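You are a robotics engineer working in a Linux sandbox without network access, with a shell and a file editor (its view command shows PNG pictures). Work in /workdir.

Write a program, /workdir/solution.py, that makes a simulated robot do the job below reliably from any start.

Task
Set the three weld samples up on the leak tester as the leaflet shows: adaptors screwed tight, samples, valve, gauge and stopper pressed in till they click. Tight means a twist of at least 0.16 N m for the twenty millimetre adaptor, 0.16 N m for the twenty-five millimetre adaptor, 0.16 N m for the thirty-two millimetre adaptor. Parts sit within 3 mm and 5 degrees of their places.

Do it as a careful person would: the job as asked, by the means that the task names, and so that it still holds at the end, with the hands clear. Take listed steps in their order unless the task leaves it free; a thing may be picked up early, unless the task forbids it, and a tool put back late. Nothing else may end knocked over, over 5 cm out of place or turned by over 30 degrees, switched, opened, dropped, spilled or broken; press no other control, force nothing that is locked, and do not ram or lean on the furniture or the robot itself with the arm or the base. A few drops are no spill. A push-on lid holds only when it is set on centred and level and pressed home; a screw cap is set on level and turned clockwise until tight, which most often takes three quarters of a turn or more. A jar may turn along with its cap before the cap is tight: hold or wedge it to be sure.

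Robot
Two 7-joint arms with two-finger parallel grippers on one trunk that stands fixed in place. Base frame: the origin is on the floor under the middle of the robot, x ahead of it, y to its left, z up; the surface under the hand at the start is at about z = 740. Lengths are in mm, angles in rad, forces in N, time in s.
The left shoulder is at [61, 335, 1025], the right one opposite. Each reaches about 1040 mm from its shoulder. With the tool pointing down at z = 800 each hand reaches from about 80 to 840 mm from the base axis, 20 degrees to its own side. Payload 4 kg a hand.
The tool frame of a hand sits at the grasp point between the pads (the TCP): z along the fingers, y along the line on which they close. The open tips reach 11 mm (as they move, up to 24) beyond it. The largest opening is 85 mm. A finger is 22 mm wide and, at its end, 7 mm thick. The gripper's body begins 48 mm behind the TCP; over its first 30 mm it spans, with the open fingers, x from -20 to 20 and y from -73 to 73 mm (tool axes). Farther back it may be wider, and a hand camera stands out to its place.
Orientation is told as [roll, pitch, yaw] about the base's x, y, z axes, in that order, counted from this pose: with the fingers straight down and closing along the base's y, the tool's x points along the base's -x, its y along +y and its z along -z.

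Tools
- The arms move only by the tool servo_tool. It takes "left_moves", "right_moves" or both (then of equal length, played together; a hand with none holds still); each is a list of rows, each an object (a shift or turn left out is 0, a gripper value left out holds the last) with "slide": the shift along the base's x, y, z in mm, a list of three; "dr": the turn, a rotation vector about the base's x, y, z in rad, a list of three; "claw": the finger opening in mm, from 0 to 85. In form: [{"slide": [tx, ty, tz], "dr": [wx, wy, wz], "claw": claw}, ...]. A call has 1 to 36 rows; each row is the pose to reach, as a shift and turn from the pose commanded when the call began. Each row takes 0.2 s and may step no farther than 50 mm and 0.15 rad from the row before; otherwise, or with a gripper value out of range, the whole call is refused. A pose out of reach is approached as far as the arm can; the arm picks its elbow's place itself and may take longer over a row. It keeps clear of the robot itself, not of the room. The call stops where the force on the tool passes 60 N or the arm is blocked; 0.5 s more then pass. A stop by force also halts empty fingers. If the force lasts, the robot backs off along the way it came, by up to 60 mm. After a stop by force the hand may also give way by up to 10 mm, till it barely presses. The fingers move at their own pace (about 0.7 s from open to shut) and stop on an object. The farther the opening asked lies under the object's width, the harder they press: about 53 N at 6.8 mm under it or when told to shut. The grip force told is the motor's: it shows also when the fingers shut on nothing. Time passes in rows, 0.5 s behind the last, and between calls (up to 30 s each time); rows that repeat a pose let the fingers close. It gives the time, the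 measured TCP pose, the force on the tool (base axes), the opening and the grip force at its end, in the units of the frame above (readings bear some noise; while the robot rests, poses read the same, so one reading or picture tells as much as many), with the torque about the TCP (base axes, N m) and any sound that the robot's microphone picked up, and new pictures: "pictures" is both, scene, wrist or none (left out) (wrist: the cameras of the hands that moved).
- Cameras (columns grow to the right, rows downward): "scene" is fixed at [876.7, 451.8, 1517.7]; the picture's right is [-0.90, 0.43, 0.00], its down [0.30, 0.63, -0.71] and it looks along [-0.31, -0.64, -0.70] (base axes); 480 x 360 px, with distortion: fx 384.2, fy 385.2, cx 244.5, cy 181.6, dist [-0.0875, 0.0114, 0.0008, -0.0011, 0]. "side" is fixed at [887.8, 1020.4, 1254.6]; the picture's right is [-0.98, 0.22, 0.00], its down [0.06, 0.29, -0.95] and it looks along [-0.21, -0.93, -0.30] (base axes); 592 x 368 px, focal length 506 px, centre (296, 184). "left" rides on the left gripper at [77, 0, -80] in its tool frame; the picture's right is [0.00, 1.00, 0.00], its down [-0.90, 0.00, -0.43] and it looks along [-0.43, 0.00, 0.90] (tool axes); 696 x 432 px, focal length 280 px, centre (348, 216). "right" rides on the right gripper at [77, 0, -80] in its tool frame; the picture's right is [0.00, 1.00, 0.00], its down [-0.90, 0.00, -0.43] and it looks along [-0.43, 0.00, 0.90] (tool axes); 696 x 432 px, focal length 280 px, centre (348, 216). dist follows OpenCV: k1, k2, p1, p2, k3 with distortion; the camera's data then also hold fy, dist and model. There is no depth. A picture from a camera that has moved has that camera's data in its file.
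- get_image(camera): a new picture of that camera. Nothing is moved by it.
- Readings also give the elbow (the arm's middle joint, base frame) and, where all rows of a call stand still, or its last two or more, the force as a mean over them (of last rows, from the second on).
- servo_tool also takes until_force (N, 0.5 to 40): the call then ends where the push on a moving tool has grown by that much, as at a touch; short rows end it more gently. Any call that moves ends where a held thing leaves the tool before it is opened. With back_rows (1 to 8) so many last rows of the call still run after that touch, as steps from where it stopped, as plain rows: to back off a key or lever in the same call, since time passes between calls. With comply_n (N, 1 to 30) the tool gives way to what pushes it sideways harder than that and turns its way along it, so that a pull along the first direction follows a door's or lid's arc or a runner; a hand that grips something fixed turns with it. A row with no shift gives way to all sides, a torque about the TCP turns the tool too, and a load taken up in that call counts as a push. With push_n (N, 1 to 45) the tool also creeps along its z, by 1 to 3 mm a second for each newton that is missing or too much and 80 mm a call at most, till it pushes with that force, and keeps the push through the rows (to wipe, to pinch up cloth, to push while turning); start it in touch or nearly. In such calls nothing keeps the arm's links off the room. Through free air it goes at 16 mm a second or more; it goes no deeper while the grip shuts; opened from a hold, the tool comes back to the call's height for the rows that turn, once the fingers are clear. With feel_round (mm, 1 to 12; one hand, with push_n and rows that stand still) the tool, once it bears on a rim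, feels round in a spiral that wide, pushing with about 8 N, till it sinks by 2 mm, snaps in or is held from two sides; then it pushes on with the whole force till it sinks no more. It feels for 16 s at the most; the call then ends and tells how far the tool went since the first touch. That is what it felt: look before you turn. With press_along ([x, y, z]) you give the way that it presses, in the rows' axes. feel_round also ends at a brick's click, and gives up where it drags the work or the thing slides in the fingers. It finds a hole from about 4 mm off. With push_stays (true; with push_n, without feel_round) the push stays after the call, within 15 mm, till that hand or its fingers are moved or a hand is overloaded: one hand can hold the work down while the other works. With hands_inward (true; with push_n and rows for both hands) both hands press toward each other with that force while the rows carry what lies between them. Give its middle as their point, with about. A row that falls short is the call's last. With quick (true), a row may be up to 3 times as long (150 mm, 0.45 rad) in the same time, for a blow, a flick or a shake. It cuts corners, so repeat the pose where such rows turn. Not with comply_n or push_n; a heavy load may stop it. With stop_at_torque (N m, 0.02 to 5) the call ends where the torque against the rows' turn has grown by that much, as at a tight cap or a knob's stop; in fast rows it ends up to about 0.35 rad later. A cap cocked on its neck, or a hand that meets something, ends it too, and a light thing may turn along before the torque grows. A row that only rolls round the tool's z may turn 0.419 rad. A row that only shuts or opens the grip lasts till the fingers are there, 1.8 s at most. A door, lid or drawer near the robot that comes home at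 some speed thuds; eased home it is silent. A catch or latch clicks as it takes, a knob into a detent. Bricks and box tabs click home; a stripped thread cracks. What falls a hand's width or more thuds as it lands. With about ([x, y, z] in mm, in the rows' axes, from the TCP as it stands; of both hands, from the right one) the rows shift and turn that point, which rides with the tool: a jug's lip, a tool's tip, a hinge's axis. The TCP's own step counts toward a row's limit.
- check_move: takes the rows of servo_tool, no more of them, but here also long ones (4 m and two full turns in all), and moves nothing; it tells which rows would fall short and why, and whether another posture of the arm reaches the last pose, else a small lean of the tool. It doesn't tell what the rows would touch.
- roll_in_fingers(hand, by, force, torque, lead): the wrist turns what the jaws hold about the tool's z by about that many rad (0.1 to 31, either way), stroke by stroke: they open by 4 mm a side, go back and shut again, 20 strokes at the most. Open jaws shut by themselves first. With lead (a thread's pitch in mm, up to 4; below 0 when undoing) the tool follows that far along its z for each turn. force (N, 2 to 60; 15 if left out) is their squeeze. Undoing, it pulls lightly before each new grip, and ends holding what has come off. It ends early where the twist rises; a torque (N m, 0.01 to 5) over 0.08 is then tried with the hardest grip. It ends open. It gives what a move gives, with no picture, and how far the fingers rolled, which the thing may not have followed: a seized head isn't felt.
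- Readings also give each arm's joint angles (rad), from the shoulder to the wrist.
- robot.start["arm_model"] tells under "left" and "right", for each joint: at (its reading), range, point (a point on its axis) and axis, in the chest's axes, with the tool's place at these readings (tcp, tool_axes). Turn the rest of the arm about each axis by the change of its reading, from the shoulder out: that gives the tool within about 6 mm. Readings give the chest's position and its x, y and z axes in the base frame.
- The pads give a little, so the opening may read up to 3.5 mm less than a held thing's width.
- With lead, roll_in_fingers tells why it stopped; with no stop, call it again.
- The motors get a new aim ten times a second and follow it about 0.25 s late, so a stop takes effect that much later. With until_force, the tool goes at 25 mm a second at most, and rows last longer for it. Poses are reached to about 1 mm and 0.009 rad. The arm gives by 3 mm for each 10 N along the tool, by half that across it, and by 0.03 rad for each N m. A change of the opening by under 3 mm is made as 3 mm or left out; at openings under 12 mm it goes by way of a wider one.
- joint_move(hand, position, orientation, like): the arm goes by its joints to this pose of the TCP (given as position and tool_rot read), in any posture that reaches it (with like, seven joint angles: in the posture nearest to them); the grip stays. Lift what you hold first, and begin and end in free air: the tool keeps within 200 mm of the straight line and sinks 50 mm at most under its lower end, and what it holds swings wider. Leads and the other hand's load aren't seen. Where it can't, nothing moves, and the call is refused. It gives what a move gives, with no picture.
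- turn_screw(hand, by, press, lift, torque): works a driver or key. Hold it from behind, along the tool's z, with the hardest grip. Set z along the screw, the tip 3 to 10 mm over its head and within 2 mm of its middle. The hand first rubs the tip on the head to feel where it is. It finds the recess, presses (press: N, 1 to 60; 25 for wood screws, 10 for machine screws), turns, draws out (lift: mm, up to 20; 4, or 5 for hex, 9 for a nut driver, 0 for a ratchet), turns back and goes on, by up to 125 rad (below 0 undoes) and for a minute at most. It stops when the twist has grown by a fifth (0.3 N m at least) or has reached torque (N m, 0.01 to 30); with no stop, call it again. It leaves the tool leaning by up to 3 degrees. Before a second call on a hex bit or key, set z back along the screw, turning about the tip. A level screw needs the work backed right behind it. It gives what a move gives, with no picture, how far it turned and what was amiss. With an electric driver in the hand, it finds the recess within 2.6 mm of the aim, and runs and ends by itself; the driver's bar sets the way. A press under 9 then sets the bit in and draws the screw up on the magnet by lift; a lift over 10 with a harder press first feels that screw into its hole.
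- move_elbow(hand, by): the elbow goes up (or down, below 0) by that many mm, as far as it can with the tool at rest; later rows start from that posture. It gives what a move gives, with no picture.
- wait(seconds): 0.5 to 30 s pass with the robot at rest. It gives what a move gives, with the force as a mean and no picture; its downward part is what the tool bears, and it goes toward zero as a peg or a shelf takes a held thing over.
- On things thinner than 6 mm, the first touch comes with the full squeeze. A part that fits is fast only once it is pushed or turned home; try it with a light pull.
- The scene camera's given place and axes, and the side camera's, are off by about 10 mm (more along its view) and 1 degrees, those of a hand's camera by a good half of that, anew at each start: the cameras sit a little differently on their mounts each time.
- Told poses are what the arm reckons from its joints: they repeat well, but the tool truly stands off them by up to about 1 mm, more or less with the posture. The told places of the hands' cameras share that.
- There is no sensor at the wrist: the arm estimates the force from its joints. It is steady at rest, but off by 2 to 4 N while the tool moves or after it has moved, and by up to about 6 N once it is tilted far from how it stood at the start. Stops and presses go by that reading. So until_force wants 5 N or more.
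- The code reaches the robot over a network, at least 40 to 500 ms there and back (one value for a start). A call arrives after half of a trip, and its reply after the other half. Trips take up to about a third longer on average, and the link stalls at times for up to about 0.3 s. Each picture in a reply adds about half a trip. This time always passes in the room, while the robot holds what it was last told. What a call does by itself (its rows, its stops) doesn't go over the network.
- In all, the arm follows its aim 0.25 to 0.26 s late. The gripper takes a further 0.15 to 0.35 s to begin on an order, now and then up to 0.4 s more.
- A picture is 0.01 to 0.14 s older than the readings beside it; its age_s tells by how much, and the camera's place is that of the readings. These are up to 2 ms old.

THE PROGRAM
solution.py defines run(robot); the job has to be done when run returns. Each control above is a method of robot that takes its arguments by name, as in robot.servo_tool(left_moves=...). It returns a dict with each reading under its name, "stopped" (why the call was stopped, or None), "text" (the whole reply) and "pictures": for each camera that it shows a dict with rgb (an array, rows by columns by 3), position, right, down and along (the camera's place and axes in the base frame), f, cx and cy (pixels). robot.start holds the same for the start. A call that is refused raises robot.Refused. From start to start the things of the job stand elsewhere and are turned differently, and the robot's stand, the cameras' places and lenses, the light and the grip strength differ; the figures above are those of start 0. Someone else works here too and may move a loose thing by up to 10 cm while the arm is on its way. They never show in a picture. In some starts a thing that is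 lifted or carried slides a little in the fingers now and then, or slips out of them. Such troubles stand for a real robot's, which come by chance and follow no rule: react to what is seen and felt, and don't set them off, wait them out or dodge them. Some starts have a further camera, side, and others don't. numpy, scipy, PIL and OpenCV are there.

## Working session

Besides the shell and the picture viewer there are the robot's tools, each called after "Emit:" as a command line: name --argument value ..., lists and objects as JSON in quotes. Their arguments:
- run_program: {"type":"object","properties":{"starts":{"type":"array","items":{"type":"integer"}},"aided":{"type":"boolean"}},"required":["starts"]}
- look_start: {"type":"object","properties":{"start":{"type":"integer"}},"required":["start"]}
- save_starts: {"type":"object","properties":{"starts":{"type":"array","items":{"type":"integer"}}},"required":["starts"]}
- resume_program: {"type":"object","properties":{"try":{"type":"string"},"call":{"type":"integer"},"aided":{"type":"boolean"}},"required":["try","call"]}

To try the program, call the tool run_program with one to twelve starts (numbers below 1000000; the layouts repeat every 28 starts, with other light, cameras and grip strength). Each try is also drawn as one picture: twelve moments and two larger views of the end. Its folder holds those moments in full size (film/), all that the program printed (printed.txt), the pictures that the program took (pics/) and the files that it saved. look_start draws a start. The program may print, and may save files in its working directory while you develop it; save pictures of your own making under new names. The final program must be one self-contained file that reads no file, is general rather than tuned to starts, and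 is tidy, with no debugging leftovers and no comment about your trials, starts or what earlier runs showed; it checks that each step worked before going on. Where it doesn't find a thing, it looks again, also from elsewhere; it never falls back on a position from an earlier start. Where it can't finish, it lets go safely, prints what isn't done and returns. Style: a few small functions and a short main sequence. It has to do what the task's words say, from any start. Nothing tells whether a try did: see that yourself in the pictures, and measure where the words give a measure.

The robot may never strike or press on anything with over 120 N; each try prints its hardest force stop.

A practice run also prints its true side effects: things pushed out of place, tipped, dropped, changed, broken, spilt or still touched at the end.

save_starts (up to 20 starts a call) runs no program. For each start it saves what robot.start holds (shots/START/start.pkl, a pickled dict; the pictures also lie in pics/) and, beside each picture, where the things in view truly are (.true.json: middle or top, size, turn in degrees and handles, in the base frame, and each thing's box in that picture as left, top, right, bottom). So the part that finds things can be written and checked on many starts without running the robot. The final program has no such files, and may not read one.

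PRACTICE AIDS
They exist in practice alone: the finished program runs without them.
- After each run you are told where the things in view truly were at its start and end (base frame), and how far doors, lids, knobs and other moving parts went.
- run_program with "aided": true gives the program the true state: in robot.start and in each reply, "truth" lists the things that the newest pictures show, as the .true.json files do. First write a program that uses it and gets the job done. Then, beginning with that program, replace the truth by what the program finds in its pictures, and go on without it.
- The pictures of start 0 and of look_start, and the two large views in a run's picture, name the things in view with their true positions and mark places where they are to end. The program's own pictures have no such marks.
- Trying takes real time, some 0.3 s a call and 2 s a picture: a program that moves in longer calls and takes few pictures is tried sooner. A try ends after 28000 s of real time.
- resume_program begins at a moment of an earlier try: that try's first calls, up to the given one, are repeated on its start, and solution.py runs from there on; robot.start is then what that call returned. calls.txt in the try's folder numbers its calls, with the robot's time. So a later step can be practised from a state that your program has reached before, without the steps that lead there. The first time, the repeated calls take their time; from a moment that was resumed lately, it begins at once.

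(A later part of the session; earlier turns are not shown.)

```bash
cd /workdir; ls; wc -l src/*; ls dev | head -150
```

```text
dev
pics
runs
shots
solution.py
src
start0
  180 src/a_geometry.py
  175 src/b_models.py
  259 src/c_vision.py
  198 src/d_arm.py
  176 src/e_cell.py
  200 src/f_plan.py
  357 src/g_job.py
 1545 total
all.sh
ba.py
base.py
bed.py
bed_old.txt
bed_out.txt
bench0.pkl
build.sh
cells
cells_old
clean_1.py
clean_run.py
data.py
e1.py
e2.py
e3.py
e4.py
e5.py
e6.py
e7.py
ed.py
exp.py
f_samples.txt
f_sto.txt
f_tops.txt
fin.py
hooks.py
joints.py
kept.py
known.txt
lay.py
lint.py
m.png
m2.png
mk_exp.py
mont.py
moves.py
nopark12.pkl
nopark15.pkl
nopark16.pkl
nopark18.pkl
nopark2.pkl
nopark25.pkl
nopark26.pkl
nopark7.pkl
o0.txt
o1.txt
prog.py
resume_lib.py
slides.pkl
sol_keep.py
src_v1
src_v2
src_v3
src_v4
src_v5
src_v6
src_v7
state.py
strip.py
t1.py
t10.py
t11.py
t12.py
t13.py
t14.py
t15.py
t16.py
t17.py
t18.py
t18v.py
t19.py
t2.py
t20.py
t21.py
t22.py
t23.py
t24.py
t25.py
t26.py
t27.py
t28.py
t29.py
t3.py
t30.py
t31.py
t32.py
t33.py
t34.py
t35.py
t36.py
t37.py
t38.py
t39.py
t4.py
t40.py
t41.py
t42.py
t43.py
t44.py
t45.py
t46.py
t47.py
t48.py
t49.py
t5.py
t50.py
t51.py
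t52.py
t53.py
t54.py
t55.py
t56.py
t57.py
t58.py
t59.py
t6.py
t60.py
t61.py
t7.py
t8.py
t9.py
top.py
tq.py
x.py
x1.py
xb.sh
```

```bash
cd /workdir; cat src/a_geometry.py src/b_models.py
```

```text
"""Set three weld samples up on the leak tester: adaptors, then samples, then valve, gauge, stopper.

Every thing is a set of boxes and cylinders. These models are fitted to the pictures of the hand
cameras, and the same models tell which grips and arm moves are free. Units: mm, rad, N.
"""
import itertools
from collections import namedtuple
from contextlib import suppress

import cv2
import numpy as np
from numpy.linalg import inv, norm
from scipy.spatial.transform import Rotation

X, Y, Z = np.eye(3)
PI = np.pi
TABLE_HEIGHT = 740.0
GREEN, BLUE, RED, GREY, BLACK, BRASS, WOOD = range(7)  # the most telling colours first


# ---------------------------------------------------------------- geometry

def frame(at=(0, 0, 0), turn=(0, 0, 0)):
    """A pose from a position and a rotation vector; arrays of them give arrays of poses."""
    at, turn = np.broadcast_arrays(np.asarray(at, float), np.asarray(turn, float))
    pose = np.zeros(at.shape[:-1] + (4, 4))
    matrices = Rotation.from_rotvec(turn.reshape(-1, 3).copy()).as_matrix()
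    pose[..., :3, :3] = matrices.reshape(at.shape + (3,))
    pose[..., :3, 3] = at
    pose[..., 3, 3] = 1
    return pose


def shift(axis, by):
    return frame(at=np.multiply.outer(by, axis))


def spin(axis, by):
    return frame(turn=np.multiply.outer(by, axis))


def place_of(pose):
    return pose[..., :3, 3]


def turn_of(pose):
    vectors = Rotation.from_matrix(pose[..., :3, :3].reshape(-1, 3, 3)).as_rotvec()
    return vectors.reshape(pose.shape[:-2] + (3,))


def carry(pose, points):
    return points @ np.swapaxes(pose[..., :3, :3], -1, -2) + pose[..., None, :3, 3]


def unit(vectors):
    return vectors / np.maximum(norm(vectors, axis=-1, keepdims=True), 1e-9)


def swing(start, end):
    """The rotation vector that takes one direction to another by the shortest way."""
    axis = np.cross(start, end)
    return unit(axis) * np.arctan2(norm(axis, axis=-1), np.sum(start * end, -1))[..., None]


def grid(*ranges):
    return np.array(list(itertools.product(*ranges)), float)


def pairs(first, second):
    """Each of the first indices with each of the second, as two arrays."""
    return np.array(list(itertools.product(first, second)), int).reshape(-1, 2).T


def circle(count):
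    return np.arange(count) * 2 * PI / count


def cheapest(costs, count):
    """The indices of the lowest costs that are finite, in their order."""
    return np.argsort(costs)[:min(count, np.isfinite(costs).sum())]


Solid = namedtuple("Solid", "pose half round colour hole", defaults=[0])


def box(x, y, z, colour=BLACK):
    low, high = np.sort([x, y, z]).T
    return Solid(frame((low + high) / 2), (high - low) / 2, False, colour)


def tube(radius, z, colour=BLACK, hole=0, at=(0, 0)):
    half = np.array([radius, radius, (z[1] - z[0]) / 2])
    return Solid(frame([*at, np.mean(z)]), half, True, colour, hole)


def rod(start, end, radius, colour=BLACK):
    along = np.subtract(end, start)
    pose = frame(start, swing(Z, along + 1e-6 * X))
    return moved(pose, [tube(radius, (0, norm(along)), colour)])[0]


def moved(pose, solids):
    return [solid._replace(pose=pose @ solid.pose) for solid in solids]


def skin(solids, step):
    """Points on the surface of the solids, at most a step apart."""
    points = []
    for solid in solids:
        ticks = [np.linspace(-h, h, int(np.ceil(2 * h / step)) + 1) for h in solid.half]
        if solid.round:
            angle, z = grid(circle(int(2 * PI * solid.half[0] / step) + 4), ticks[2]).T
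            local = np.c_[solid.half[0] * np.cos(angle), solid.half[0] * np.sin(angle), z]
        else:
            local = grid(*ticks)
            local = local[(abs(local) > solid.half - 1e-6).any(1)]
        points.append(carry(solid.pose, local))
    return np.concatenate(points)


def clearance(points, solids, most=40.0):
    """The least distance from each cloud of points to the solids, below zero where it is inside."""
    flat = points.reshape(-1, 3).astype(np.float32).T.copy()
    low, high = flat.min(1, initial=np.inf) - most, flat.max(1, initial=-np.inf) + most
    least = np.full(flat.shape[1], most, np.float32)
    for solid in solids:
        axes, middle = solid.pose[:3, :3].astype(np.float32), place_of(solid.pose)
        extent = abs(axes) @ solid.half
        if (middle - extent > high).any() or (middle + extent < low).any():
            continue
        x, y, z = abs(axes.T @ flat - (middle @ axes).astype(np.float32)[:, None])
        a, b, c = solid.half.tolist()
        side = np.sqrt(x * x + y * y) - a if solid.round else np.maximum(x - a, y - b)
        if solid.hole:
            side = np.maximum(side, solid.hole - a - side)
        np.minimum(least, np.maximum(side, z - c), out=least)
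    return least.reshape(points.shape[:-1]).min(-1)


def cast(eye, points, solids):
    """What each ray from the eye through a point meets first: (share of the way, index or -1)."""
    nearest, which = np.full(len(points), np.inf), np.full(len(points), -1)
    for index, solid in enumerate(solids):
        start = (eye - place_of(solid.pose)) @ solid.pose[:3, :3]
        way = ((points - eye) @ solid.pose[:3, :3] + 1e-9).T
        ends = np.array([-solid.half - start, solid.half - start])[..., None] / way
        enter, leave = ends.min(0).max(0), ends.max(0).min(0)
        if solid.round:
            square = way[0] ** 2 + way[1] ** 2
            middle = -(start[:2] @ way[:2]) / square
            outer, inner = (np.sqrt(np.maximum(middle ** 2 + (radius ** 2 - start[:2] @ start[:2]) / square, 0))
                            for radius in (solid.half[0], solid.hole))
            enter, leave = np.maximum(enter, middle - outer), np.minimum(leave, middle + outer)
            enter = np.where(abs(enter - middle) < inner, middle + inner, enter)
        hit = (enter < leave) & (enter > 0) & (enter < nearest)
        nearest[hit], which[hit] = enter[hit], index
    return nearest, which


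def edges(solid, eye, step):
    """Points on a solid's edges and outline as seen from the eye, and the edges' directions."""
    def line(middle, axis):
        count = int(2 * solid.half @ axis / step + 0.5)
        along = (np.arange(count) - (count - 1) / 2) * step
        return middle + np.outer(along, axis), np.tile(axis, (count, 1))

    if solid.round:
        radius, _, half = solid.half
        x, y, _ = (eye - place_of(solid.pose)) @ solid.pose[:3, :3]
        rim = spin(Z, circle(int(2 * PI * radius / step) + 6))[:, :3, :3]
        pieces = [(rim @ [out, 0, end], rim @ Y) for end in (-half, half) for out in (radius, solid.hole) if out]
        grazing = np.arctan2(y, x) + np.array([-1, 1]) * np.arccos(min(radius / (np.hypot(x, y) + 1e-9), 1))
        pieces += [line(radius * side, Z) for side in spin(Z, grazing)[:, :3, 0]]
    else:
        pieces = [line(np.roll([0, a, b], k) * solid.half, np.eye(3)[k])
                  for k in range(3) for a in (-1, 1) for b in (-1, 1)]
    points, directions = map(np.concatenate, zip(*pieces))
    return carry(solid.pose, points), directions @ solid.pose[:3, :3].T


# ---------------------------------------------------------------- the hand and its grips

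PLAY = 4.0  # between each open finger and the part
LEANS = np.radians([0, 180] + [side * lean for side in (-1, 1)
                               for lean in (8, 16, 30, 40, 50, 60, 75, 90, 105, 120, 135, 150)])


def finger_reach(gap):
    """How far the finger tips stand beyond the tool's point at this opening."""
    return np.sqrt(57.15 ** 2 - (gap / 2 - 5.3) ** 2) - 32.6


def hand_solids(gap, play=0.0):
    """The gripper in its tool frame, with room to open by the play; the fingers' ends come first."""
    tip, inner, outer = finger_reach(gap), gap / 2, gap / 2 + play
    finger = [box((-11, 11), (inner, outer + 6.5), (tip - 37.5, tip)),
              box((-8, 8), (inner + 6.5, outer + 12.5), (tip - 45, tip - 6.5)),
              box((-14, 14), (inner + 2, outer + 31), (tip - 58, tip - 44)),
              box((-19, 19), (0, outer + 31), (-88, tip - 54)),
              rod((0, outer + 23, tip - 51), (0, 56 + outer / 7, -63 - 0.56 * outer), 9)]
    return [solid for link in finger for solid in [link] + moved(spin(Z, PI), [link])] + [
        box((-20, 20), (-42, 42), (-100, -48)), box((-55, 40), (-30, 30), (-125, -85)),
        tube(38, (-170, -100)), tube(46, (-340, -170)), box((62, 98), (-16, 16), (-140, -82)),
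        box((35, 72), (-46, 46), (-168, -138))]


class Fingers:
    """Points on the gripper when it is shut to this width, with room to open by the play."""

    def __init__(self, width, play):
        self.width, self.opening, hand = width, width + 2 * play, hand_solids(width, play)
        self.fingers, self.body = skin(hand[:4], 7.5), skin(hand[4:], 22)
        self.hand = np.r_[self.fingers[::3], self.body]
        self.open_pads = skin(hand_solids(self.opening)[:2], 7.5)


class Grip(Fingers):
    """The ways to hold a part across one stretch of its axis, as tool poses in the part's frame."""

    def __init__(self, shape, low, high, width, cost=0.0, spins=circle(24)):
        super().__init__(width, PLAY)
        self.middle, tip = (low + high) / 2, finger_reach(width)
        height, lean, depth = grid(np.arange(low + 3, high, 6), LEANS, [1, 5, 9, 14]).T
        holds = shift(Z, height) @ spin(Y, PI + lean) @ shift(Z, depth - tip)
        across, _, along = carry(inv(holds), np.outer(np.arange(low, high) + 0.5, Z)).T
        contact = np.sum((abs(across) < 11) & (along < tip - 2) & (along > tip - 36), 0)
        holds, spun = spin(Z, np.array(spins))[:, None] @ holds, spin(Z, spins[0]) @ holds
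        free = (clearance(carry(spun, self.fingers), shape) > -0.3) & (clearance(carry(spun, self.body), shape) > 4)
        costs = cost + np.maximum(1 - contact / 22, 0) + (14 - depth) / 40
        usable = free & (contact >= 7)
        self.holds, self.costs = holds[:, usable].reshape(-1, 4, 4), np.tile(costs[usable], len(spins))


# ---------------------------------------------------------------- the things of the job

ENTERED = 8.0  # a part that is less than this over its seat has passed the rim of its base's mouth


class Thing:
    """Solids with a pose in the base frame; the pose is None as long as it isn't known."""

    def __init__(self, name, shape, pose=None):
        self.name, self.shape, self.pose, self.done = name, shape, pose, True

    @property
    def solids(self):
        return [] if self.pose is None else moved(self.pose, self.shape)


class Part(Thing):
    """A loose part. Its z axis runs from the end that is put in to the end that stays on top.

    It goes into its base's mouth (a point in the base's frame) by the given depth."""

    def __init__(self, name, shape, lying, grips, base, mouth, depth):
        super().__init__(name, shape)
        self.base, self.mouth, self.depth = base, mouth, depth
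        self.done, self.ready = False, False  # ready: set in, but not yet pressed home
        self.shifts, self.failures = 0, []
        self.crown = 2 * shape[-1].half[0] - 11  # the opening at which the finger tips stand on its top
        self.grips = [Grip(shape, *grip) for grip in grips]
        self.skin = skin(shape, 4)
        self.length = self.skin[:, 2].max()
        self.rests = np.array([self.grounded(spin(Y, lean)) for lean in np.radians([0, 180, lying])])
        self.slants = [self.grounded(spin(Y, lean) @ spin(Z, over)) for lean, over in grid(circle(12)[1:6], [0, PI / 2])]

    def grounded(self, attitude):
        """The attitude, shifted so that the part stands or lies on z = 0 with its middle over 0."""
        pose = attitude @ shift(Z, -self.length / 2)
        return shift(Z, -carry(pose, self.skin)[:, 2].min()) @ pose

    @property
    def middle(self):
        return place_of(self.pose @ shift(Z, self.length / 2))

    @property
    def seat(self):
        """Its upright pose when it is home in its base."""
        return frame(place_of(self.base.pose @ frame(self.mouth)) - self.depth * Z)

    @property
    def in_mouth(self):
        if self.pose is None or not self.base.done:
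            return False
        x, y, z = carry(inv(self.seat) @ self.pose, np.outer([0, self.length], Z)).T
        return np.hypot(x[0], y[0]) < 4 and z[0] < ENTERED and z[1] > 0.9 * self.length

    @property
    def wobbly(self):
        """Whether it is tall and stands on one end on the table."""
        return self.pose is not None and abs(self.pose[2, 2]) * self.length > 50 and self.middle[2] < TABLE_HEIGHT + 60

    def centre(self, height):
        """Take it to stand upright, so high over its seat."""
        self.pose = self.seat @ shift(Z, height) @ spin(Z, np.arctan2(self.pose[1, 0], self.pose[0, 0]))


class Adaptor(Part):
    def __init__(self, tester, bore, width):
        shape = [tube(width / 2, (0, 14), BRASS), tube(width / 2, (14, 28), BRASS, bore / 2 + 0.6),
                 tube(width / 2 - 1, (28, 32), BLUE, bore / 2 + 0.6)]
        mouth = (0, NIPPLES[bore][0], 43)
        super().__init__(f"{bore} mm adaptor", shape, -90, [(0, 28, width)], tester, mouth, 9)


class Sample(Part):
    def __init__(self, adaptor, bore, length, socket):
        neck = length - socket
        shape = [tube(bore / 2, (0, neck), GREEN), tube(bore / 2 + 4.5, (neck, length), GREEN)]
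        grips = [(neck, length, bore + 9), (0, neck, bore, 0.3)]
        super().__init__(f"{bore} mm sample", shape, np.degrees(4.5 / neck) - 90, grips, adaptor, 32 * Z, 18)


class Valve(Part):
    def __init__(self, sample):
        shape = [tube(9.8, (0, 12), BRASS), tube(14.5, (12, 26), BRASS), tube(8, (26, 44), BRASS),
                 tube(3, (44, 50), BRASS), tube(15, (50, 58), RED)]
        super().__init__("valve", shape, -89, [(12, 26, 29), (50, 58, 30)], sample, sample.length * Z, 11)


class Gauge(Part):
    """Its dial looks along its x axis; its bright rim mirrors the table."""

    def __init__(self, sample):
        case = moved(frame([0, 0, 56], PI / 2 * Y), [tube(25, (-9, 9), WOOD), tube(24, (-10, 10), GREY)])
        shape = [tube(12.3, (0, 12), BRASS), tube(17, (12, 26), BRASS), tube(6, (26, 31), BRASS)] + case
        grips = [(50, 62, 50, 0, [0, PI]), (42, 70, 20, 0.3, [PI / 2, -PI / 2]), (12, 26, 34, 0.5, [0, PI])]
        super().__init__("gauge", shape, -96, grips, sample, sample.length * Z, 11)
        self.crown = 0


class Stopper(Part):
    def __init__(self, sample):
        shape = [tube(15.8, (0, 12)), tube(20.5, (12, 26)), tube(15, (26, 40))]
        super().__init__("stopper", shape, -90, [(12, 26, 41), (26, 40, 30, 0.2)], sample, sample.length * Z, 11)


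# In the tester's frame x points to the wall, y along the tester, and z = 0 is the table's top.
NIPPLES = {20: (90, 6.6), 25: (0, 8.35), 32: (-90, 10.5)}  # bore: place along the tester, radius
TESTER = [box((-28, 28), (-125, 125), (0, 32), GREY)] + [
    tube(radius, (32, 43), BRASS, at=(0, along)) for along, radius in NIPPLES.values()]
TABLE = [box((-225, 325), (-385, 385), (-30, 0), WOOD)]
FITTINGS = [box((-22, 22), (-150, 150), (0, 7)), box((28, 78), (-7, 7), (0, 23), BLUE),
            box((-125, 75), (217, 273), (0, 17), WOOD), box((-125, 75), (-273, -217), (0, 17), WOOD)]
ROOM = [box((-2000, 2000), (-2000, 2000), (-500, 0)), box((325, 900), (-2000, 2000), (0, 2000)),
        box((-2000, 2000), (-2000, -1120), (0, 2000))]
UNSEEN = [box((90, 330), (-280, 280), (0, 275)), box((-235, 315), (-380, 380), (0, 100)),
          box((-25, 25), (-110, 110), (0, 215)),
          box((240, 900), (-2000, -500), (0, 2000)), box((240, 900), (500, 2000), (0, 2000))]
EASEL = frame([-96.5, 0, 4], PI / 6 * Y)
LEAFLET = moved(EASEL, [box((0, 2), (-210, 210), (0, 299), GREY)])
LEAFLET_ROOM = moved(EASEL, [box((-1, 25), (-211, 211), (-10, 302))])
ROBOT = [box((-130, 130), (-450, 450), (690, 760)), tube(70, (0, 1700))]
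```

```bash
cd /workdir; cat src/d_arm.py src/e_cell.py
```

```text
# ---------------------------------------------------------------- the arms

JOINT_MARGINS = np.array([[0.1, 2.0, 0.9, 0.2, 0.3, 2.17, 0.2], [0.1, 0.1, 0.9, 0.1, 0.3, 0.06, 0.2]])
READY = np.array([0.3, 0, 1.4, 0, 1.44])  # joints 2 to 6: elbow up, hand high and pointing down
LEVELS = TABLE_HEIGHT + np.array([0, 100, 130, 160, 200, 250, 330])


class Setback(Exception):
    """A step didn't go as planned."""


def glide(start, end, steps, long_way=0):
    """Poses on a straight line: the tool's axis swings the shortest way, and it rolls about it."""
    tilt = swing(start[:3, 2], end[:3, 2])
    rest = inv(frame(turn=tilt) @ start) @ end
    roll = np.arctan2(rest[1, 0], rest[0, 0])
    roll -= long_way * np.copysign(2 * PI, roll)
    share = np.linspace(0, 1, steps + 1)[1:]
    poses = spin(tilt, share) @ start @ spin(Z, share * roll)
    poses[:, :3, 3] = place_of(start) + np.outer(share, place_of(end) - place_of(start))
    return poses


def rows_between(start, end, long_way=0, step=45.0):
    """The glide between two poses, cut as finely as the servo's rows have to be."""
    first = glide(start, end, 100, long_way)[0]
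    steps = 100 * max(norm(place_of(first) - place_of(start)) / step, norm(turn_of(first @ inv(start))) / 0.13)
    return glide(start, end, int(steps) + 1, long_way)


class Link:
    """The robot, with its newest readings and the count of the clicks that it has heard."""

    def __init__(self, robot):
        self.robot, self.reading, self.clicks = robot, robot.start, 0

    def call(self, name, **arguments):
        try:
            self.reading = getattr(self.robot, name)(**arguments)
        except self.robot.Refused as refusal:
            raise Setback(f"{name} was refused: {refusal}")
        self.clicks += any(word in str(self.reading.get("heard")) for word in ("snap", "click"))
        return self.reading


class Arm:
    """One arm: its readings, its kinematics and its moves."""

    def __init__(self, link, side):
        self.link, self.side, self.calibrated = link, side, False
        self.model = {key: np.array(value) for key, value in link.robot.start["arm_model"][side].items()}
        self.chest, self.tool = frame(link.reading["chest position"]), frame(self.model["tcp"])
        self.chest[:3, :3] = np.transpose(link.reading["chest axes"])
        self.tool[:3, :3] = self.model["tool_axes"].T
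        joints = carry(self.chest, np.r_[self.model["point"][1::2], [self.model["tcp"]]])
        self.shoulder, self.lengths = joints[0], norm(np.diff(joints, axis=0), axis=1)
        self.low, self.high = self.model["range"].T + JOINT_MARGINS * [[1], [-1]]
        self.mount, self.aim, self.opening = Thing("camera mount", [], np.eye(4)), None, 85

    def read(self, name):
        return np.array(self.link.reading[f"{self.side}_{name}"], float)

    @property
    def pose(self):
        turn = Rotation.from_euler("xyz", self.read("tool_rot")).as_rotvec()
        return frame(self.read("position"), turn) @ spin(Y, PI)

    @property
    def angles(self):
        return self.read("joint angles")

    @property
    def gap(self):
        return float(np.clip(self.read("finger_gap"), 0, 85))

    @property
    def solids(self):
        points = self.forward(self.angles)[1]
        return [rod(points[k], points[k + 2], 55) for k in (1, 3)] + moved(self.pose, hand_solids(self.gap))

    def forward(self, angles):
        """The tool's pose, and each joint's point and axis, at these angles."""
        points, axes = self.model["point"], unit(self.model["axis"])
        turns = frame(points, (angles - self.model["at"])[:, None] * axes) @ frame(-points)
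        links = np.array(list(itertools.accumulate(turns, np.matmul, initial=self.chest))[1:])
        return links[-1] @ self.tool, carry(links, points[:, None])[:, 0], (links[:, :3, :3] @ axes[..., None])[..., 0]

    def strain(self, tools):
        """How awkward the tool poses are with the elbow up; infinite where they are out of reach."""
        (upper, fore, hand), fingers = self.lengths, tools[:, :3, 2]
        wrist = place_of(tools) - hand * fingers - self.shoulder
        far, along = norm(wrist, axis=1, keepdims=True), unit(wrist)
        ahead = np.clip((far ** 2 + upper ** 2 - fore ** 2) / (2 * far), 1 - upper, upper - 1)
        elbow = ahead * along + np.sqrt(upper ** 2 - ahead ** 2) * unit(Z - along * along[:, 2:])
        forearm, slack = wrist - elbow, upper + fore - far[:, 0]
        bend = norm(swing(forearm, fingers), axis=1)
        twist = norm(swing(np.cross(elbow, forearm), np.cross(forearm, fingers)), axis=1)
        stoop = np.sum(elbow[:, :2] * unit(wrist[:, :2]), 1)
        off_trunk = norm((self.shoulder + np.linspace(elbow, wrist, 4))[..., :2], axis=2).min(0)
        excess = [1 - slack / 50, slack / 100 - 3.5, 2 * bend - 3.2, 1.5 - 3 * bend, twist - 1.7,
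                  1 - stoop / 100, 4 - off_trunk / 60]
        possible = (slack > 8) & (slack < 470) & (bend > 0.25) & (bend < 1.95) & (twist < 2.5) & (off_trunk > 160)
        return np.where(possible, np.maximum(excess, 0).sum(0), np.inf)

    def follow(self, angles, path, obstacles, give=0.0):
        """The joint angles as the servo leads the tool along the path, as far as the arm gets.

        With give (0 to 1), so much of the margins is used up that plans leave for the real arm."""
        low, high = np.minimum(self.low, angles - 0.1) - 0.12 * give, np.maximum(self.high, angles + 0.1) + 0.12 * give
        (tool, points, axes), trace = self.forward(angles), []
        forearms = [np.linspace(points[3], points[5], 6)]
        for goal in path:
            jacobian = np.c_[np.cross(axes, place_of(tool) - points) / 1000, axes]
            error = np.r_[(place_of(goal) - place_of(tool)) / 1000, turn_of(goal @ inv(tool))]
            change = jacobian @ np.linalg.solve(jacobian.T @ jacobian + 2e-5 * np.eye(6), error)
            angles = angles + change
            if abs(change).max() > 0.7 or (angles < low).any() or (angles > high).any():
                break
            tool, points, axes = self.forward(angles)
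            trace.append(angles)
            forearms.append(np.linspace(points[3], points[5], 6))
        room = clearance(np.array(forearms), obstacles, 75)
        return trace[:np.cumprod(room[1:] > room[0] - 10 - 10 * give).sum()]

    def at_ease(self, angles):
        return bool((angles > self.low).all() and (angles < self.high).all())

    def route(self, start, angles, goal, obstacles, body, give=0.0):
        """The lowest free way for the body (points in the tool frame) and the last angles, or None."""
        for long_way in (0, 1):
            for level in LEVELS:
                up, over = (shift(Z, max(level - pose[2, 3], 0)) @ pose for pose in (start, goal))
                across = rows_between(up, over, long_way)
                if clearance(carry(glide(up, over, 2 * len(across), long_way), body), obstacles, 20).min() < 20:
                    continue
                path = np.r_[[start], rows_between(start, up), [up], across, [over], rows_between(over, goal)]
                trace = self.follow(angles, path, obstacles, give)
                if len(trace) == len(path) and (give or self.at_ease(trace[-1])):
                    return path[1:], trace[-1]
                if not give:
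                    break
        return None

    def ready(self, roll):
        """The joint angles of the ready posture, about in the direction in which the hand is."""
        x, y, _ = place_of(self.pose) - self.shoulder
        bearing = np.clip(np.arctan2(y, x), -0.6, 0.6) * self.model["axis"][0, 2]
        return np.r_[bearing, READY, np.clip(roll, -2.4, 2.4)]

    def way_back(self, obstacles, body):
        """A free way up and then straight in the joints to the ready posture, or None."""
        for lift, roll in grid([0, 40, 80, 140, 200], [0, -1.5, 1.5]):
            rise = rows_between(self.pose, shift(Z, lift) @ self.pose)
            lifted = [self.angles, *self.follow(self.angles, rise, obstacles)][-1]
            ready = self.ready(lifted[6] + roll)
            poses = [self.forward(angles)[0] for angles in np.linspace(lifted, ready, 12)]
            back = np.concatenate([rows_between(*pair) for pair in zip([rise[-1]] + poses[1:], poses[1:])])
            path = np.r_[rise, back]
            free = clearance(carry(back, body), obstacles).min() > 12
            if free and len(self.follow(self.angles, path, obstacles, give=1)) == len(path):
                return path
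        return None

    def servo(self, rows, **options):
        aim, self.aim = self.aim, None
        reply = self.link.call("servo_tool", **{f"{self.side}_moves": rows}, **options)
        if not reply["stopped"] and "push_n" not in options:
            self.aim = aim
        return reply

    def play(self, path, claw=None, **options):
        """Lead the tool along the path in one call, whose rows count from the pose last aimed at."""
        start, self.aim = self.pose if self.aim is None else self.aim, path[-1]
        fingers = {} if claw is None else {"claw": claw}
        return self.servo([{"slide": (place_of(pose) - place_of(start)).tolist(),
                            "dr": turn_of(pose @ inv(start)).tolist(), **fingers} for pose in path], **options)

    def move(self, goal, **options):
        return self.play(rows_between(self.pose, goal, step=40), **options)

    def run(self, path, claw=None):
        """Play a path through free air, and make sure that the tool gets to its end."""
        self.aim, self.opening = None, self.opening if claw is None else claw
        for piece in np.array_split(path, (len(path) + 19) // 20):
            stopped = self.play(piece, claw)["stopped"]
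            if stopped or norm(place_of(self.pose) - place_of(piece[-1])) > 8:
                raise Setback(f"the {self.side} hand fell short: {stopped}")

    def raise_elbow(self):
        """Bring the elbow up; if the shoulder has swung over and the hand is high, swing it back."""
        if abs(self.angles[2]) > 0.8:
            self.link.call("move_elbow", hand=self.side, by=150)
        if abs(self.angles[2]) > 1.8 and self.pose[2, 3] > TABLE_HEIGHT + 280:
            with suppress(Setback):
                self.link.call("joint_move", hand=self.side, position=self.read("position").tolist(),
                               orientation=self.read("tool_rot").tolist(), like=self.ready(self.angles[6]).tolist())


# ---------------------------------------------------------------- the bench as it is known

SURVEY = np.array([[-80, -220, 0], [80, -220, 0], [50, 0, 0], [80, 220, 0], [-80, 220, 0], [-100, 0, 0]])
SAMPLE_TOPS = np.array([[0, -20, 165], [0, 20, 165]])
ALOFT = grid(range(-56, 57, 8), range(-160, 161, 8), range(24, 170, 8))  # on the tester and its samples
OPEN_HAND = skin(hand_solids(85), 22)
DEGREE = PI / 180


class Cell:
    """The robot at its bench, and what is known of the things there."""

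    def __init__(self, robot):
        self.link = Link(robot)
        self.arms = [Arm(self.link, side) for side in ("left", "right")]
        views = [View(robot.start["pictures"][name]) for name in ("scene", "left", "right")]
        self.tester, self.leaflet = Thing("tester", TESTER, guess_bench(views)), Thing("leaflet", LEAFLET)
        adaptors = [Adaptor(self.tester, *sizes) for sizes in ((32, 46), (25, 39), (20, 34))]
        samples = [Sample(*sizes) for sizes in zip(adaptors, (32, 25, 20), (90, 96, 84), (34, 33, 32))]
        tops = [Valve(samples[2]), Gauge(samples[1]), Stopper(samples[0])]
        self.parts = samples + adaptors + tops
        self.steps = [[step[1], step[0], step[2]] for step in (adaptors, samples, tops)]  # the middle one first
        self.arm = min(self.arms, key=lambda arm: norm(arm.shoulder - place_of(self.tester.pose)))
        self.parked, self.views, self.table_colour = None, [], {}

    def things(self, *without):
        things = [thing for thing in [self.tester] + self.parts if thing not in without]
        return moved(self.tester.pose, FITTINGS) + [solid for thing in things for solid in thing.solids]

    def scenery(self, *without):
        """What a camera may see."""
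        return self.things(*without) + moved(self.tester.pose, TABLE) + self.leaflet.solids

    @property
    def leaflet_room(self):
        return [] if self.leaflet.pose is None else moved(self.leaflet.pose, LEAFLET_ROOM)

    def obstacles(self, *without):
        """What the hands have to keep off, apart from each other; more so what is easily toppled."""
        berths = [solid._replace(half=solid.half + 5) for part in self.parts
                  if part not in without and part.wobbly for solid in part.solids]
        return self.things(*without) + berths + moved(self.tester.pose, ROOM) + self.leaflet_room + ROBOT

    def other(self, arm):
        return self.arms[arm is self.arms[0]]

    def change_cost(self, arm):
        return 0.0 if arm is self.arm else 0.5 if arm.calibrated else 1.0

    def wander(self, arm, goals, costs):
        """Take the open hand to the best of the goals, high over the table; tell whether it got there."""
        arm.raise_elbow()
        obstacles = self.obstacles() + moved(self.tester.pose, UNSEEN) + self.other(arm).solids
        costs = costs + arm.strain(goals) + 0.15 * norm(turn_of(goals @ inv(arm.pose)), axis=1)
        costs[clearance(carry(goals, OPEN_HAND), obstacles, 25) < 25] = np.inf
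        for goal in goals[cheapest(costs, 30)]:
            way = arm.route(arm.pose, arm.angles, goal, obstacles, OPEN_HAND)
            if way:
                arm.run(way[0], 85)
                return True
        return False

    def withdraw(self, arm):
        """Take the empty hand back from the work, with the elbow up."""
        path = arm.way_back(self.obstacles() + self.other(arm).solids, skin(hand_solids(arm.gap), 15))
        if path is not None:
            arm.run(path)
        else: print("NO WAY BACK", arm.angles)  # DEV
        arm.raise_elbow()

    def park(self, arm):
        """Take the hand out to its own side."""
        far, bearing, roll = grid([280, 330, 380], [0.2, 0.45, 0.7], circle(8)).T
        spots = frame(arm.shoulder + 50 * Z) @ spin(Z, np.sign(arm.shoulder[1]) * bearing) @ shift(X, far)
        if not self.wander(arm, spots @ spin(Z, roll) @ spin(Y, PI), -2 * bearing - far / 100):
            raise Setback(f"the {arm.side} hand has no way aside")

    def work_with(self, arm):
        if self.parked is not self.other(arm):
            self.park(self.other(arm))
        self.arm, self.parked = arm, self.other(arm)

    def photo(self, arm):
        view = View(arm.servo([{}], pictures="wrist")["pictures"][arm.side], arm)
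        spots = carry(self.tester.pose, grid(range(-220, 100, 12), range(-365, 370, 12), [0]))
        spots = spots[view.shows(spots, self.things())]
        if len(spots) > 20:
            self.table_colour[arm] = np.median(sample(view.rgb, view.project(spots)), 0)
        view.learn_colours(self.table_colour.get(arm, np.full(3, 128)))
        return view

    def look(self, arm, targets, distance, earlier=()):
        """Pictures of the targets, each from a side that the others don't have."""
        views, (tilt, side, roll) = [], grid([0.05, 0.3, 0.55, 0.8], circle(10), circle(8)).T
        for target in targets:
            cameras = frame(target) @ spin(Z, side) @ spin(Y, PI - tilt) @ spin(Z, roll) @ shift(Z, -distance)
            goals = cameras @ inv(CAMERA)
            costs = np.where(goals[:, 2, 2] < -0.5, 0.5 * tilt, np.inf)
            for view in [*earlier, *views]:
                costs += 0.6 * np.exp(-(norm(turn_of(cameras @ inv(view.told)), axis=1) / 0.8) ** 2)
                costs += 0.6 * np.exp(-(norm(place_of(cameras) - place_of(view.told), axis=1) / 120) ** 2)
            if self.wander(arm, goals, costs):
                views.append(self.photo(arm))
        return views

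    def calibrate(self, arm, views):
        """Fit the tester, the leaflet and the way the arm's camera sits on its mount to the views."""
        tester, leaflet, others = self.tester, self.leaflet, self.things(self.tester)
        mount = (arm.mount, np.eye(4), [4, 4, 8] + 3 * [DEGREE / 2])
        if leaflet.pose is None:
            fit([tester], views, [], [(tester, tester.pose, [20, 20, 0, 0, 0, 8 * DEGREE])], (25, 20, 12, 8))
        fit([tester], views, others, [(tester, tester.pose, [10, 10, 0, 0, 0, 3 * DEGREE]), mount], (12, 8, 6, 4, 3))
        leaflet.pose = tester.pose @ shift(X, 212)
        loose = (leaflet, leaflet.pose, [25, 40, 0, 0, 0, 5 * DEGREE])
        fit([leaflet], views, self.things(), [loose], (40, 30, 20, 12, 8, 4, 2))
        bench = Thing("bench", TESTER + TABLE, tester.pose)
        loose = (bench, bench.pose, [3, 3, 0.1, 0, 0, DEGREE])
        quality = fit([bench], views, others + leaflet.solids, [loose, mount], (4, 3, 2, 2))
        tester.pose, arm.calibrated = bench.pose, quality > 0.3
        print("calibrated", arm.side, len(views), round(quality, 2))  # DEV
        if not arm.calibrated:
            raise Setback("the tester isn't where it seemed to be")

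    def table_cells(self):
        """Places on the table, and on what is fixed to it."""
        cells = grid(range(-235, 330, 5), range(-395, 400, 5), [0])
        share = np.minimum(cast(1e5 * Z, cells, TESTER[:1] + FITTINGS)[0], 1)
        return carry(self.tester.pose, cells + np.outer(1e5 * (1 - share), Z))

    def confirm(self, part):
        """See whether a fitted part is still home."""
        part.centre(0)
        home = part.pose
        quality = fit([part], self.views, self.scenery(part), [(part, home, [1, 1, 1, 0, 0, 0])], (4, 3, 2))
        print("  seen", part.name, round(quality, 2), place_of(part.pose) - place_of(home))  # DEV
        part.pose, part.done = home, quality > 0.12 and part.pose[2, 3] - home[2, 3] < 2.3

    @property
    def lost(self):
        return [part for part in self.parts if part.pose is None]

    def find(self, parts, slanting=False):
        """Search the views for the parts: at rest on a flat top, or else slanting against something."""
        cells = np.r_[self.table_cells(), carry(self.tester.pose, ALOFT)] if slanting else self.table_cells()
        for part in parts:
            quality = search(part, self.views, self.scenery(part), part.slants if slanting else part.rests, cells)
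            print("  found", part.name, round(quality, 2), None if part.pose is None else part.middle)  # DEV
            if quality < 0.18:
                part.pose = None
            elif part.in_mouth:
                part.centre(max(part.pose[2, 3] - part.seat[2, 3], 0))

    def look_round(self, arm, distance):
        """New pictures of the table, and of the samples' tops once the samples stand."""
        views = self.look(arm, carry(self.tester.pose, SURVEY), distance, self.views)
        if any(part.done for part in self.steps[1]):
            views += self.look(arm, carry(self.tester.pose, SAMPLE_TOPS), distance - 120, self.views[-2:])
        return views

    def survey(self, arm):
        """Look the whole table over, and again from elsewhere if a part isn't found."""
        self.work_with(arm)
        self.views = self.look_round(arm, 420)
        if len(self.views) < 3:
            raise Setback(f"the {arm.side} hand can't look the table over")
        self.calibrate(arm, self.views)
        for part in itertools.chain(*reversed(self.steps)):
            if part.done and not any(other.done and other.base is part for other in self.parts):
                self.confirm(part)
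        self.find([part for part in self.parts if not part.done])
        if self.lost:
            self.views += self.look_round(arm, 360)
            self.find(self.lost)
            self.find(self.lost, slanting=True)
```

```bash
cd /workdir; cat src/f_plan.py
```

```text
# ---------------------------------------------------------------- planning a part's move

HOVER = 55.0
Move = namedtuple("Move", "cost arm part grip hold goal")


def tilt_cost(downward, steepest=1.65):
    tilt = np.arccos(np.clip(downward, -1, 1))
    return np.where(tilt < steepest, 0.5 * tilt ** 2, np.inf)


def rate(cell, part, grip, poses, holds, costs):
    """Add to the costs (one for each arm) how awkward it is to hold the part so at these poses.

    Gives the indices of the best ones that leave the hand free to come and go, and their costs."""
    obstacles, tools = cell.obstacles(part), poses @ holds
    costs = costs + np.transpose([arm.strain(tools) for arm in cell.arms])
    index, tightness = np.arange(len(tools)), np.zeros(len(tools))
    for thinning, count in ((13, 15000), (1, 700)):
        index = index[cheapest(costs[index].min(1) + tightness[index], count)]
        if len(index):
            fingers = clearance(carry(tools[index], grip.fingers[::thinning]), obstacles, 7)
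            body = clearance(carry(tools[index], grip.body[::thinning]), obstacles, 25)
            lifted = inv(poses[index]) @ shift(Z, np.array([[6], [16], [30]])) @ tools[index]
            own = clearance(carry(lifted, grip.open_pads[::thinning]), part.shape).min(0)
            tightness[index] = (7 - fingers) / 8 + (25 - body) / 30
            index = index[(fingers > 1.5) & (body > 6) & (own > 1.5)]
    return index, costs[index] + tightness[index, None]


def pair_up(cell, part, grip, goals, holds, costs):
    """The moves that leave the hand free at their goals, of those that do so at their start."""
    index, costs = rate(cell, part, grip, goals, holds, costs + [cell.change_cost(arm) for arm in cell.arms])
    return [Move(cost, arm, part, grip, holds[row], goals[row])
            for row, both in zip(index, costs) for arm, cost in zip(cell.arms, both) if cost < np.inf]


def moves(cell, part, grip, goals, goal_costs, steepest):
    """The moves by which this grip can take the part to one of the goals."""
    fingers = grip.holds[:, :3, 2]
    placing = goal_costs + tilt_cost(-fingers @ goals[:, 2, :3].T, steepest)
    picking = grip.costs + tilt_cost(-fingers @ part.pose[2, :3], 1.1) + placing.min(1)
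    poses = np.broadcast_to(part.pose, grip.holds.shape)
    picks, costs = rate(cell, part, grip, poses, grip.holds, picking[:, None])
    rows, ends = np.nonzero(np.isfinite(placing[picks]))
    extra = placing[picks[rows], ends] - placing.min(1)[picks[rows]]
    return pair_up(cell, part, grip, goals[ends], grip.holds[picks[rows]], costs[rows] + extra[:, None])


def laden(move):
    """Points on the hand and the part that it holds, in the tool frame."""
    return np.r_[move.grip.hand, carry(inv(move.hold), move.part.skin[::7])]


def handicap(move):
    """How often a move much like this one has gone wrong with the part."""
    axes = (move.part.pose @ move.hold)[:3, :3]
    return sum(arm is move.arm and np.sum(axes * tool[:3, :3]) > 2.7 for arm, tool in move.part.failures)


def choose(cell, options):
    """The best of the moves for which the arm has a way, or None."""
    failed = set()
    for move in sorted(options, key=lambda move: move.cost + 0.7 * handicap(move)):
        arm, pick, place = move.arm, move.part.pose @ move.hold, move.goal @ move.hold
        coming, going = ((arm, *np.round(pose[:3] * [2.5, 2.5, 2.5, 0.01]).flat) for pose in (pick, place))
        if coming in failed or going in failed or len(failed) > 40:
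            continue
        parked = cell.other(arm).solids if arm is cell.arm else []
        way = arm.route(arm.pose, arm.angles, shift(Z, HOVER) @ pick, cell.obstacles() + parked, move.grip.hand)
        if way and arm.route(pick, way[1], place, cell.obstacles(move.part) + parked, laden(move)):
            return move
        failed.add(going if way else coming)
    return None


def plan(cell, part, goals, goal_costs, steepest=1.65):
    return choose(cell, [move for grip in part.grips for move in moves(cell, part, grip, goals, goal_costs, steepest)])


def plan_fitting(cell, part):
    """The best move of the part straight to its seat; the gauge's dial should look to the front."""
    heading = turn_of(cell.tester.pose)[2]
    askew = circle(24) - PI
    costs = (askew != 0) * (1.5 + 0.2 * abs(askew)) * isinstance(part, Gauge)
    goals = part.seat @ spin(Z, heading + PI + askew)
    return plan(cell, part, goals, costs, 0.3 if isinstance(part, Adaptor) else 1.65)


def lowest(tools, grip):
    """The height of the gripper's lowest point at each of the tool poses."""
    return (tools[:, 2, :3] @ np.r_[grip.fingers, grip.body].T).min(1) + tools[:, 2, 3]


def handy_hold(grip, attitude):
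    """The hold by which a part that rests so on a bare table is best taken and stood up."""
    tools, fingers = attitude @ grip.holds, grip.holds[:, :3, 2]
    costs = grip.costs + tilt_cost(-tools[:, 2, 2]) + tilt_cost(-fingers[:, 2]) + abs(tools[:, 2, 1])
    return grip.holds[np.argmin(np.where(lowest(tools, grip) > 3, costs, np.inf))]


def plan_clearing(cell, part):
    """The best move of the part to another free place, from where it will be handy to take."""
    standing, _, lying = part.rests
    squat, upright = isinstance(part, (Adaptor, Stopper)), part.pose[2, 2] > 0.9
    attitudes = [(standing, 0)] if squat or upright else []
    attitudes += [] if upright else [(lying @ spin(Z, over), 3 * squat) for over in (0, PI)]
    u, v, heading = grid(range(-190, -60, 20), range(-330, 340, 20), circle(12)).T
    spots, grip = frame(np.c_[u, v, 0 * u], np.outer(heading, Z)), part.grips[0]
    goals, goal_costs = [], []
    for attitude, cost in attitudes:
        outline, poses = carry(spots @ attitude, part.skin[::15]), cell.tester.pose @ spots @ attitude
        room = clearance(carry(poses, part.skin[::15]), cell.things(), 40)
        usable = (room > 8) & (outline[..., 0] > -205).all(1) & (abs(outline[..., 1]) < 365).all(1)
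        costs = np.where(usable, cost + (40 - room) / 25 + np.hypot(u, v) / 400, np.inf)
        holds = np.broadcast_to(handy_hold(grip, attitude), poses.shape)
        index, costs = rate(cell, part, grip, poses, holds, costs[:, None])
        best = cheapest(costs.min(1), 200)[::2]
        goals, goal_costs = goals + list(poses[index[best]]), goal_costs + list(costs.min(1)[best])
    return plan(cell, part, np.array(goals), np.array(goal_costs)) if goals else None


def free_shifts(cell, part):
    """The shifts of the part along the table that run into nothing, and how much room each gains."""
    shifts = np.multiply.outer(np.arange(0, 65, 5), spin(Z, circle(16))[:, :3, 0])
    points = carry(frame(shifts) @ part.pose, part.skin[::3])
    u, v, _ = carry(inv(cell.tester.pose), part.middle + shifts).transpose(2, 0, 1)
    rooms = np.array([clearance(points, cell.things(part)), clearance(points, cell.leaflet_room),
                      np.minimum(np.minimum(u + 225, 385 - abs(v)), 45)])
    least = np.minimum(rooms[:, 0, 0], [2, 6, 45]) - 1
    free = np.cumprod((rooms > least[:, None, None]).all(0), 0) > 0
    return shifts[2:][free[2:]], (rooms - rooms[:, :1]).sum(0)[2:][free[2:]]


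def handy_shifts(cell, part):
    """The best free shifts and their costs: those that let the fingers get round it, then the roomy ones."""
    (shifts, gains), grip = free_shifts(cell, part), part.grips[0]
    tools = part.pose @ grip.holds
    costs = grip.costs + tilt_cost(-tools[:, 2, 2], 1.1)
    usable = np.flatnonzero(np.isfinite(costs) & (lowest(tools, grip) > cell.tester.pose[2, 3] + 2))
    ends, rows = pairs(range(len(shifts)), usable[::len(usable) // 400 + 1])
    costs = costs[rows] + norm(shifts[ends], axis=1) / 80
    index, costs = rate(cell, part, grip, frame(shifts[ends]) @ part.pose, grip.holds[rows], costs[:, None])
    best = np.where(gains > 8, 30 - gains / 5, np.inf)
    np.minimum.at(best, ends[index], costs.min(1))
    return shifts[cheapest(best, 60)], best[cheapest(best, 60)]


def touches(part, gap, rolls=(0,)):
    """Tool poses with the finger tips on top of the part: flat, or leaning on their lower edge."""
    side, lean, roll = grid(circle(36), np.arange(-8, 9) * 0.15, rolls).T
    points, top = carry(part.pose, part.skin), place_of(part.pose @ shift(Z, part.grips[0].middle))
    top[2] = points[norm((points - top)[:, :2], axis=1) < 26, 2].max()
    on_edge = spin(Y, PI + lean) @ shift(X, np.where(roll, 6.5, 11) * np.sign(lean))
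    return frame(top) @ spin(Z, side) @ on_edge @ spin(Z, roll) @ shift(Z, -finger_reach(gap))


def plan_pressing(cell, part):
    """The best way to set the finger tips on a part that is ready to be pressed home."""
    if not (part.ready and part.in_mouth):
        return None
    tools = touches(part, part.crown)
    poses, costs = np.broadcast_to(part.pose, tools.shape), 10 * tilt_cost(-tools[:, 2:3, 2], 0.8)
    return choose(cell, pair_up(cell, part, Fingers(part.crown, 0), poses, inv(part.pose) @ tools, costs))


def plan_dragging(cell, part):
    """The best drag of the part under the finger tips toward a place where it can be taken.

    As far as a round part rolls, the tips have to go twice as far; they soon run off it.
    A standing part is touched at its trailing edge, or it would tip."""
    axis, upright = part.pose[:3, 2], abs(part.pose[2, 2]) > 0.7
    tips, tools, (shifts, costs) = Fingers(0, 0), touches(part, 0, (0, PI / 2)), handy_shifts(cell, part)
    across = unit(np.cross(axis, Z)) * (not upright and not isinstance(part, Gauge))
    shifts = shifts / np.maximum(abs(shifts @ across) / 18, 1)[:, None]
    ends, rows = pairs(range(len(shifts)), range(len(tools)))
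    rolled = np.outer(shifts[ends] @ across, across)
    behind = unit(shifts[ends]) * (part.crown / 2 + 5) if upright else rolled / 2
    holds = inv(part.pose) @ frame(-behind) @ tools[rows]
    closing = tools[rows, :3, 1]
    costs = costs[ends] + 3 * tilt_cost(-tools[rows, 2, 2]) + abs(closing[:, 2]) + abs(np.sum(rolled * closing, 1)) / 30
    index, costs = rate(cell, part, tips, np.broadcast_to(part.pose, holds.shape), holds, costs[:, None])
    goals = frame((shifts[ends] + rolled)[index]) @ part.pose
    return choose(cell, pair_up(cell, part, tips, goals, holds[index], costs))


def shut_in(cell, part):
    """Whether the part couldn't be fitted once those of its own step and the steps before are in."""
    poses = [other.pose for other in cell.parts]
    for step in cell.steps:
        for other in step:
            other.pose = other.pose if other is part or other.done else other.seat
        if part in step:
            break
    move = plan_fitting(cell, part)
    for other, pose in zip(cell.parts, poses):
        other.pose = pose
    return move is None
```

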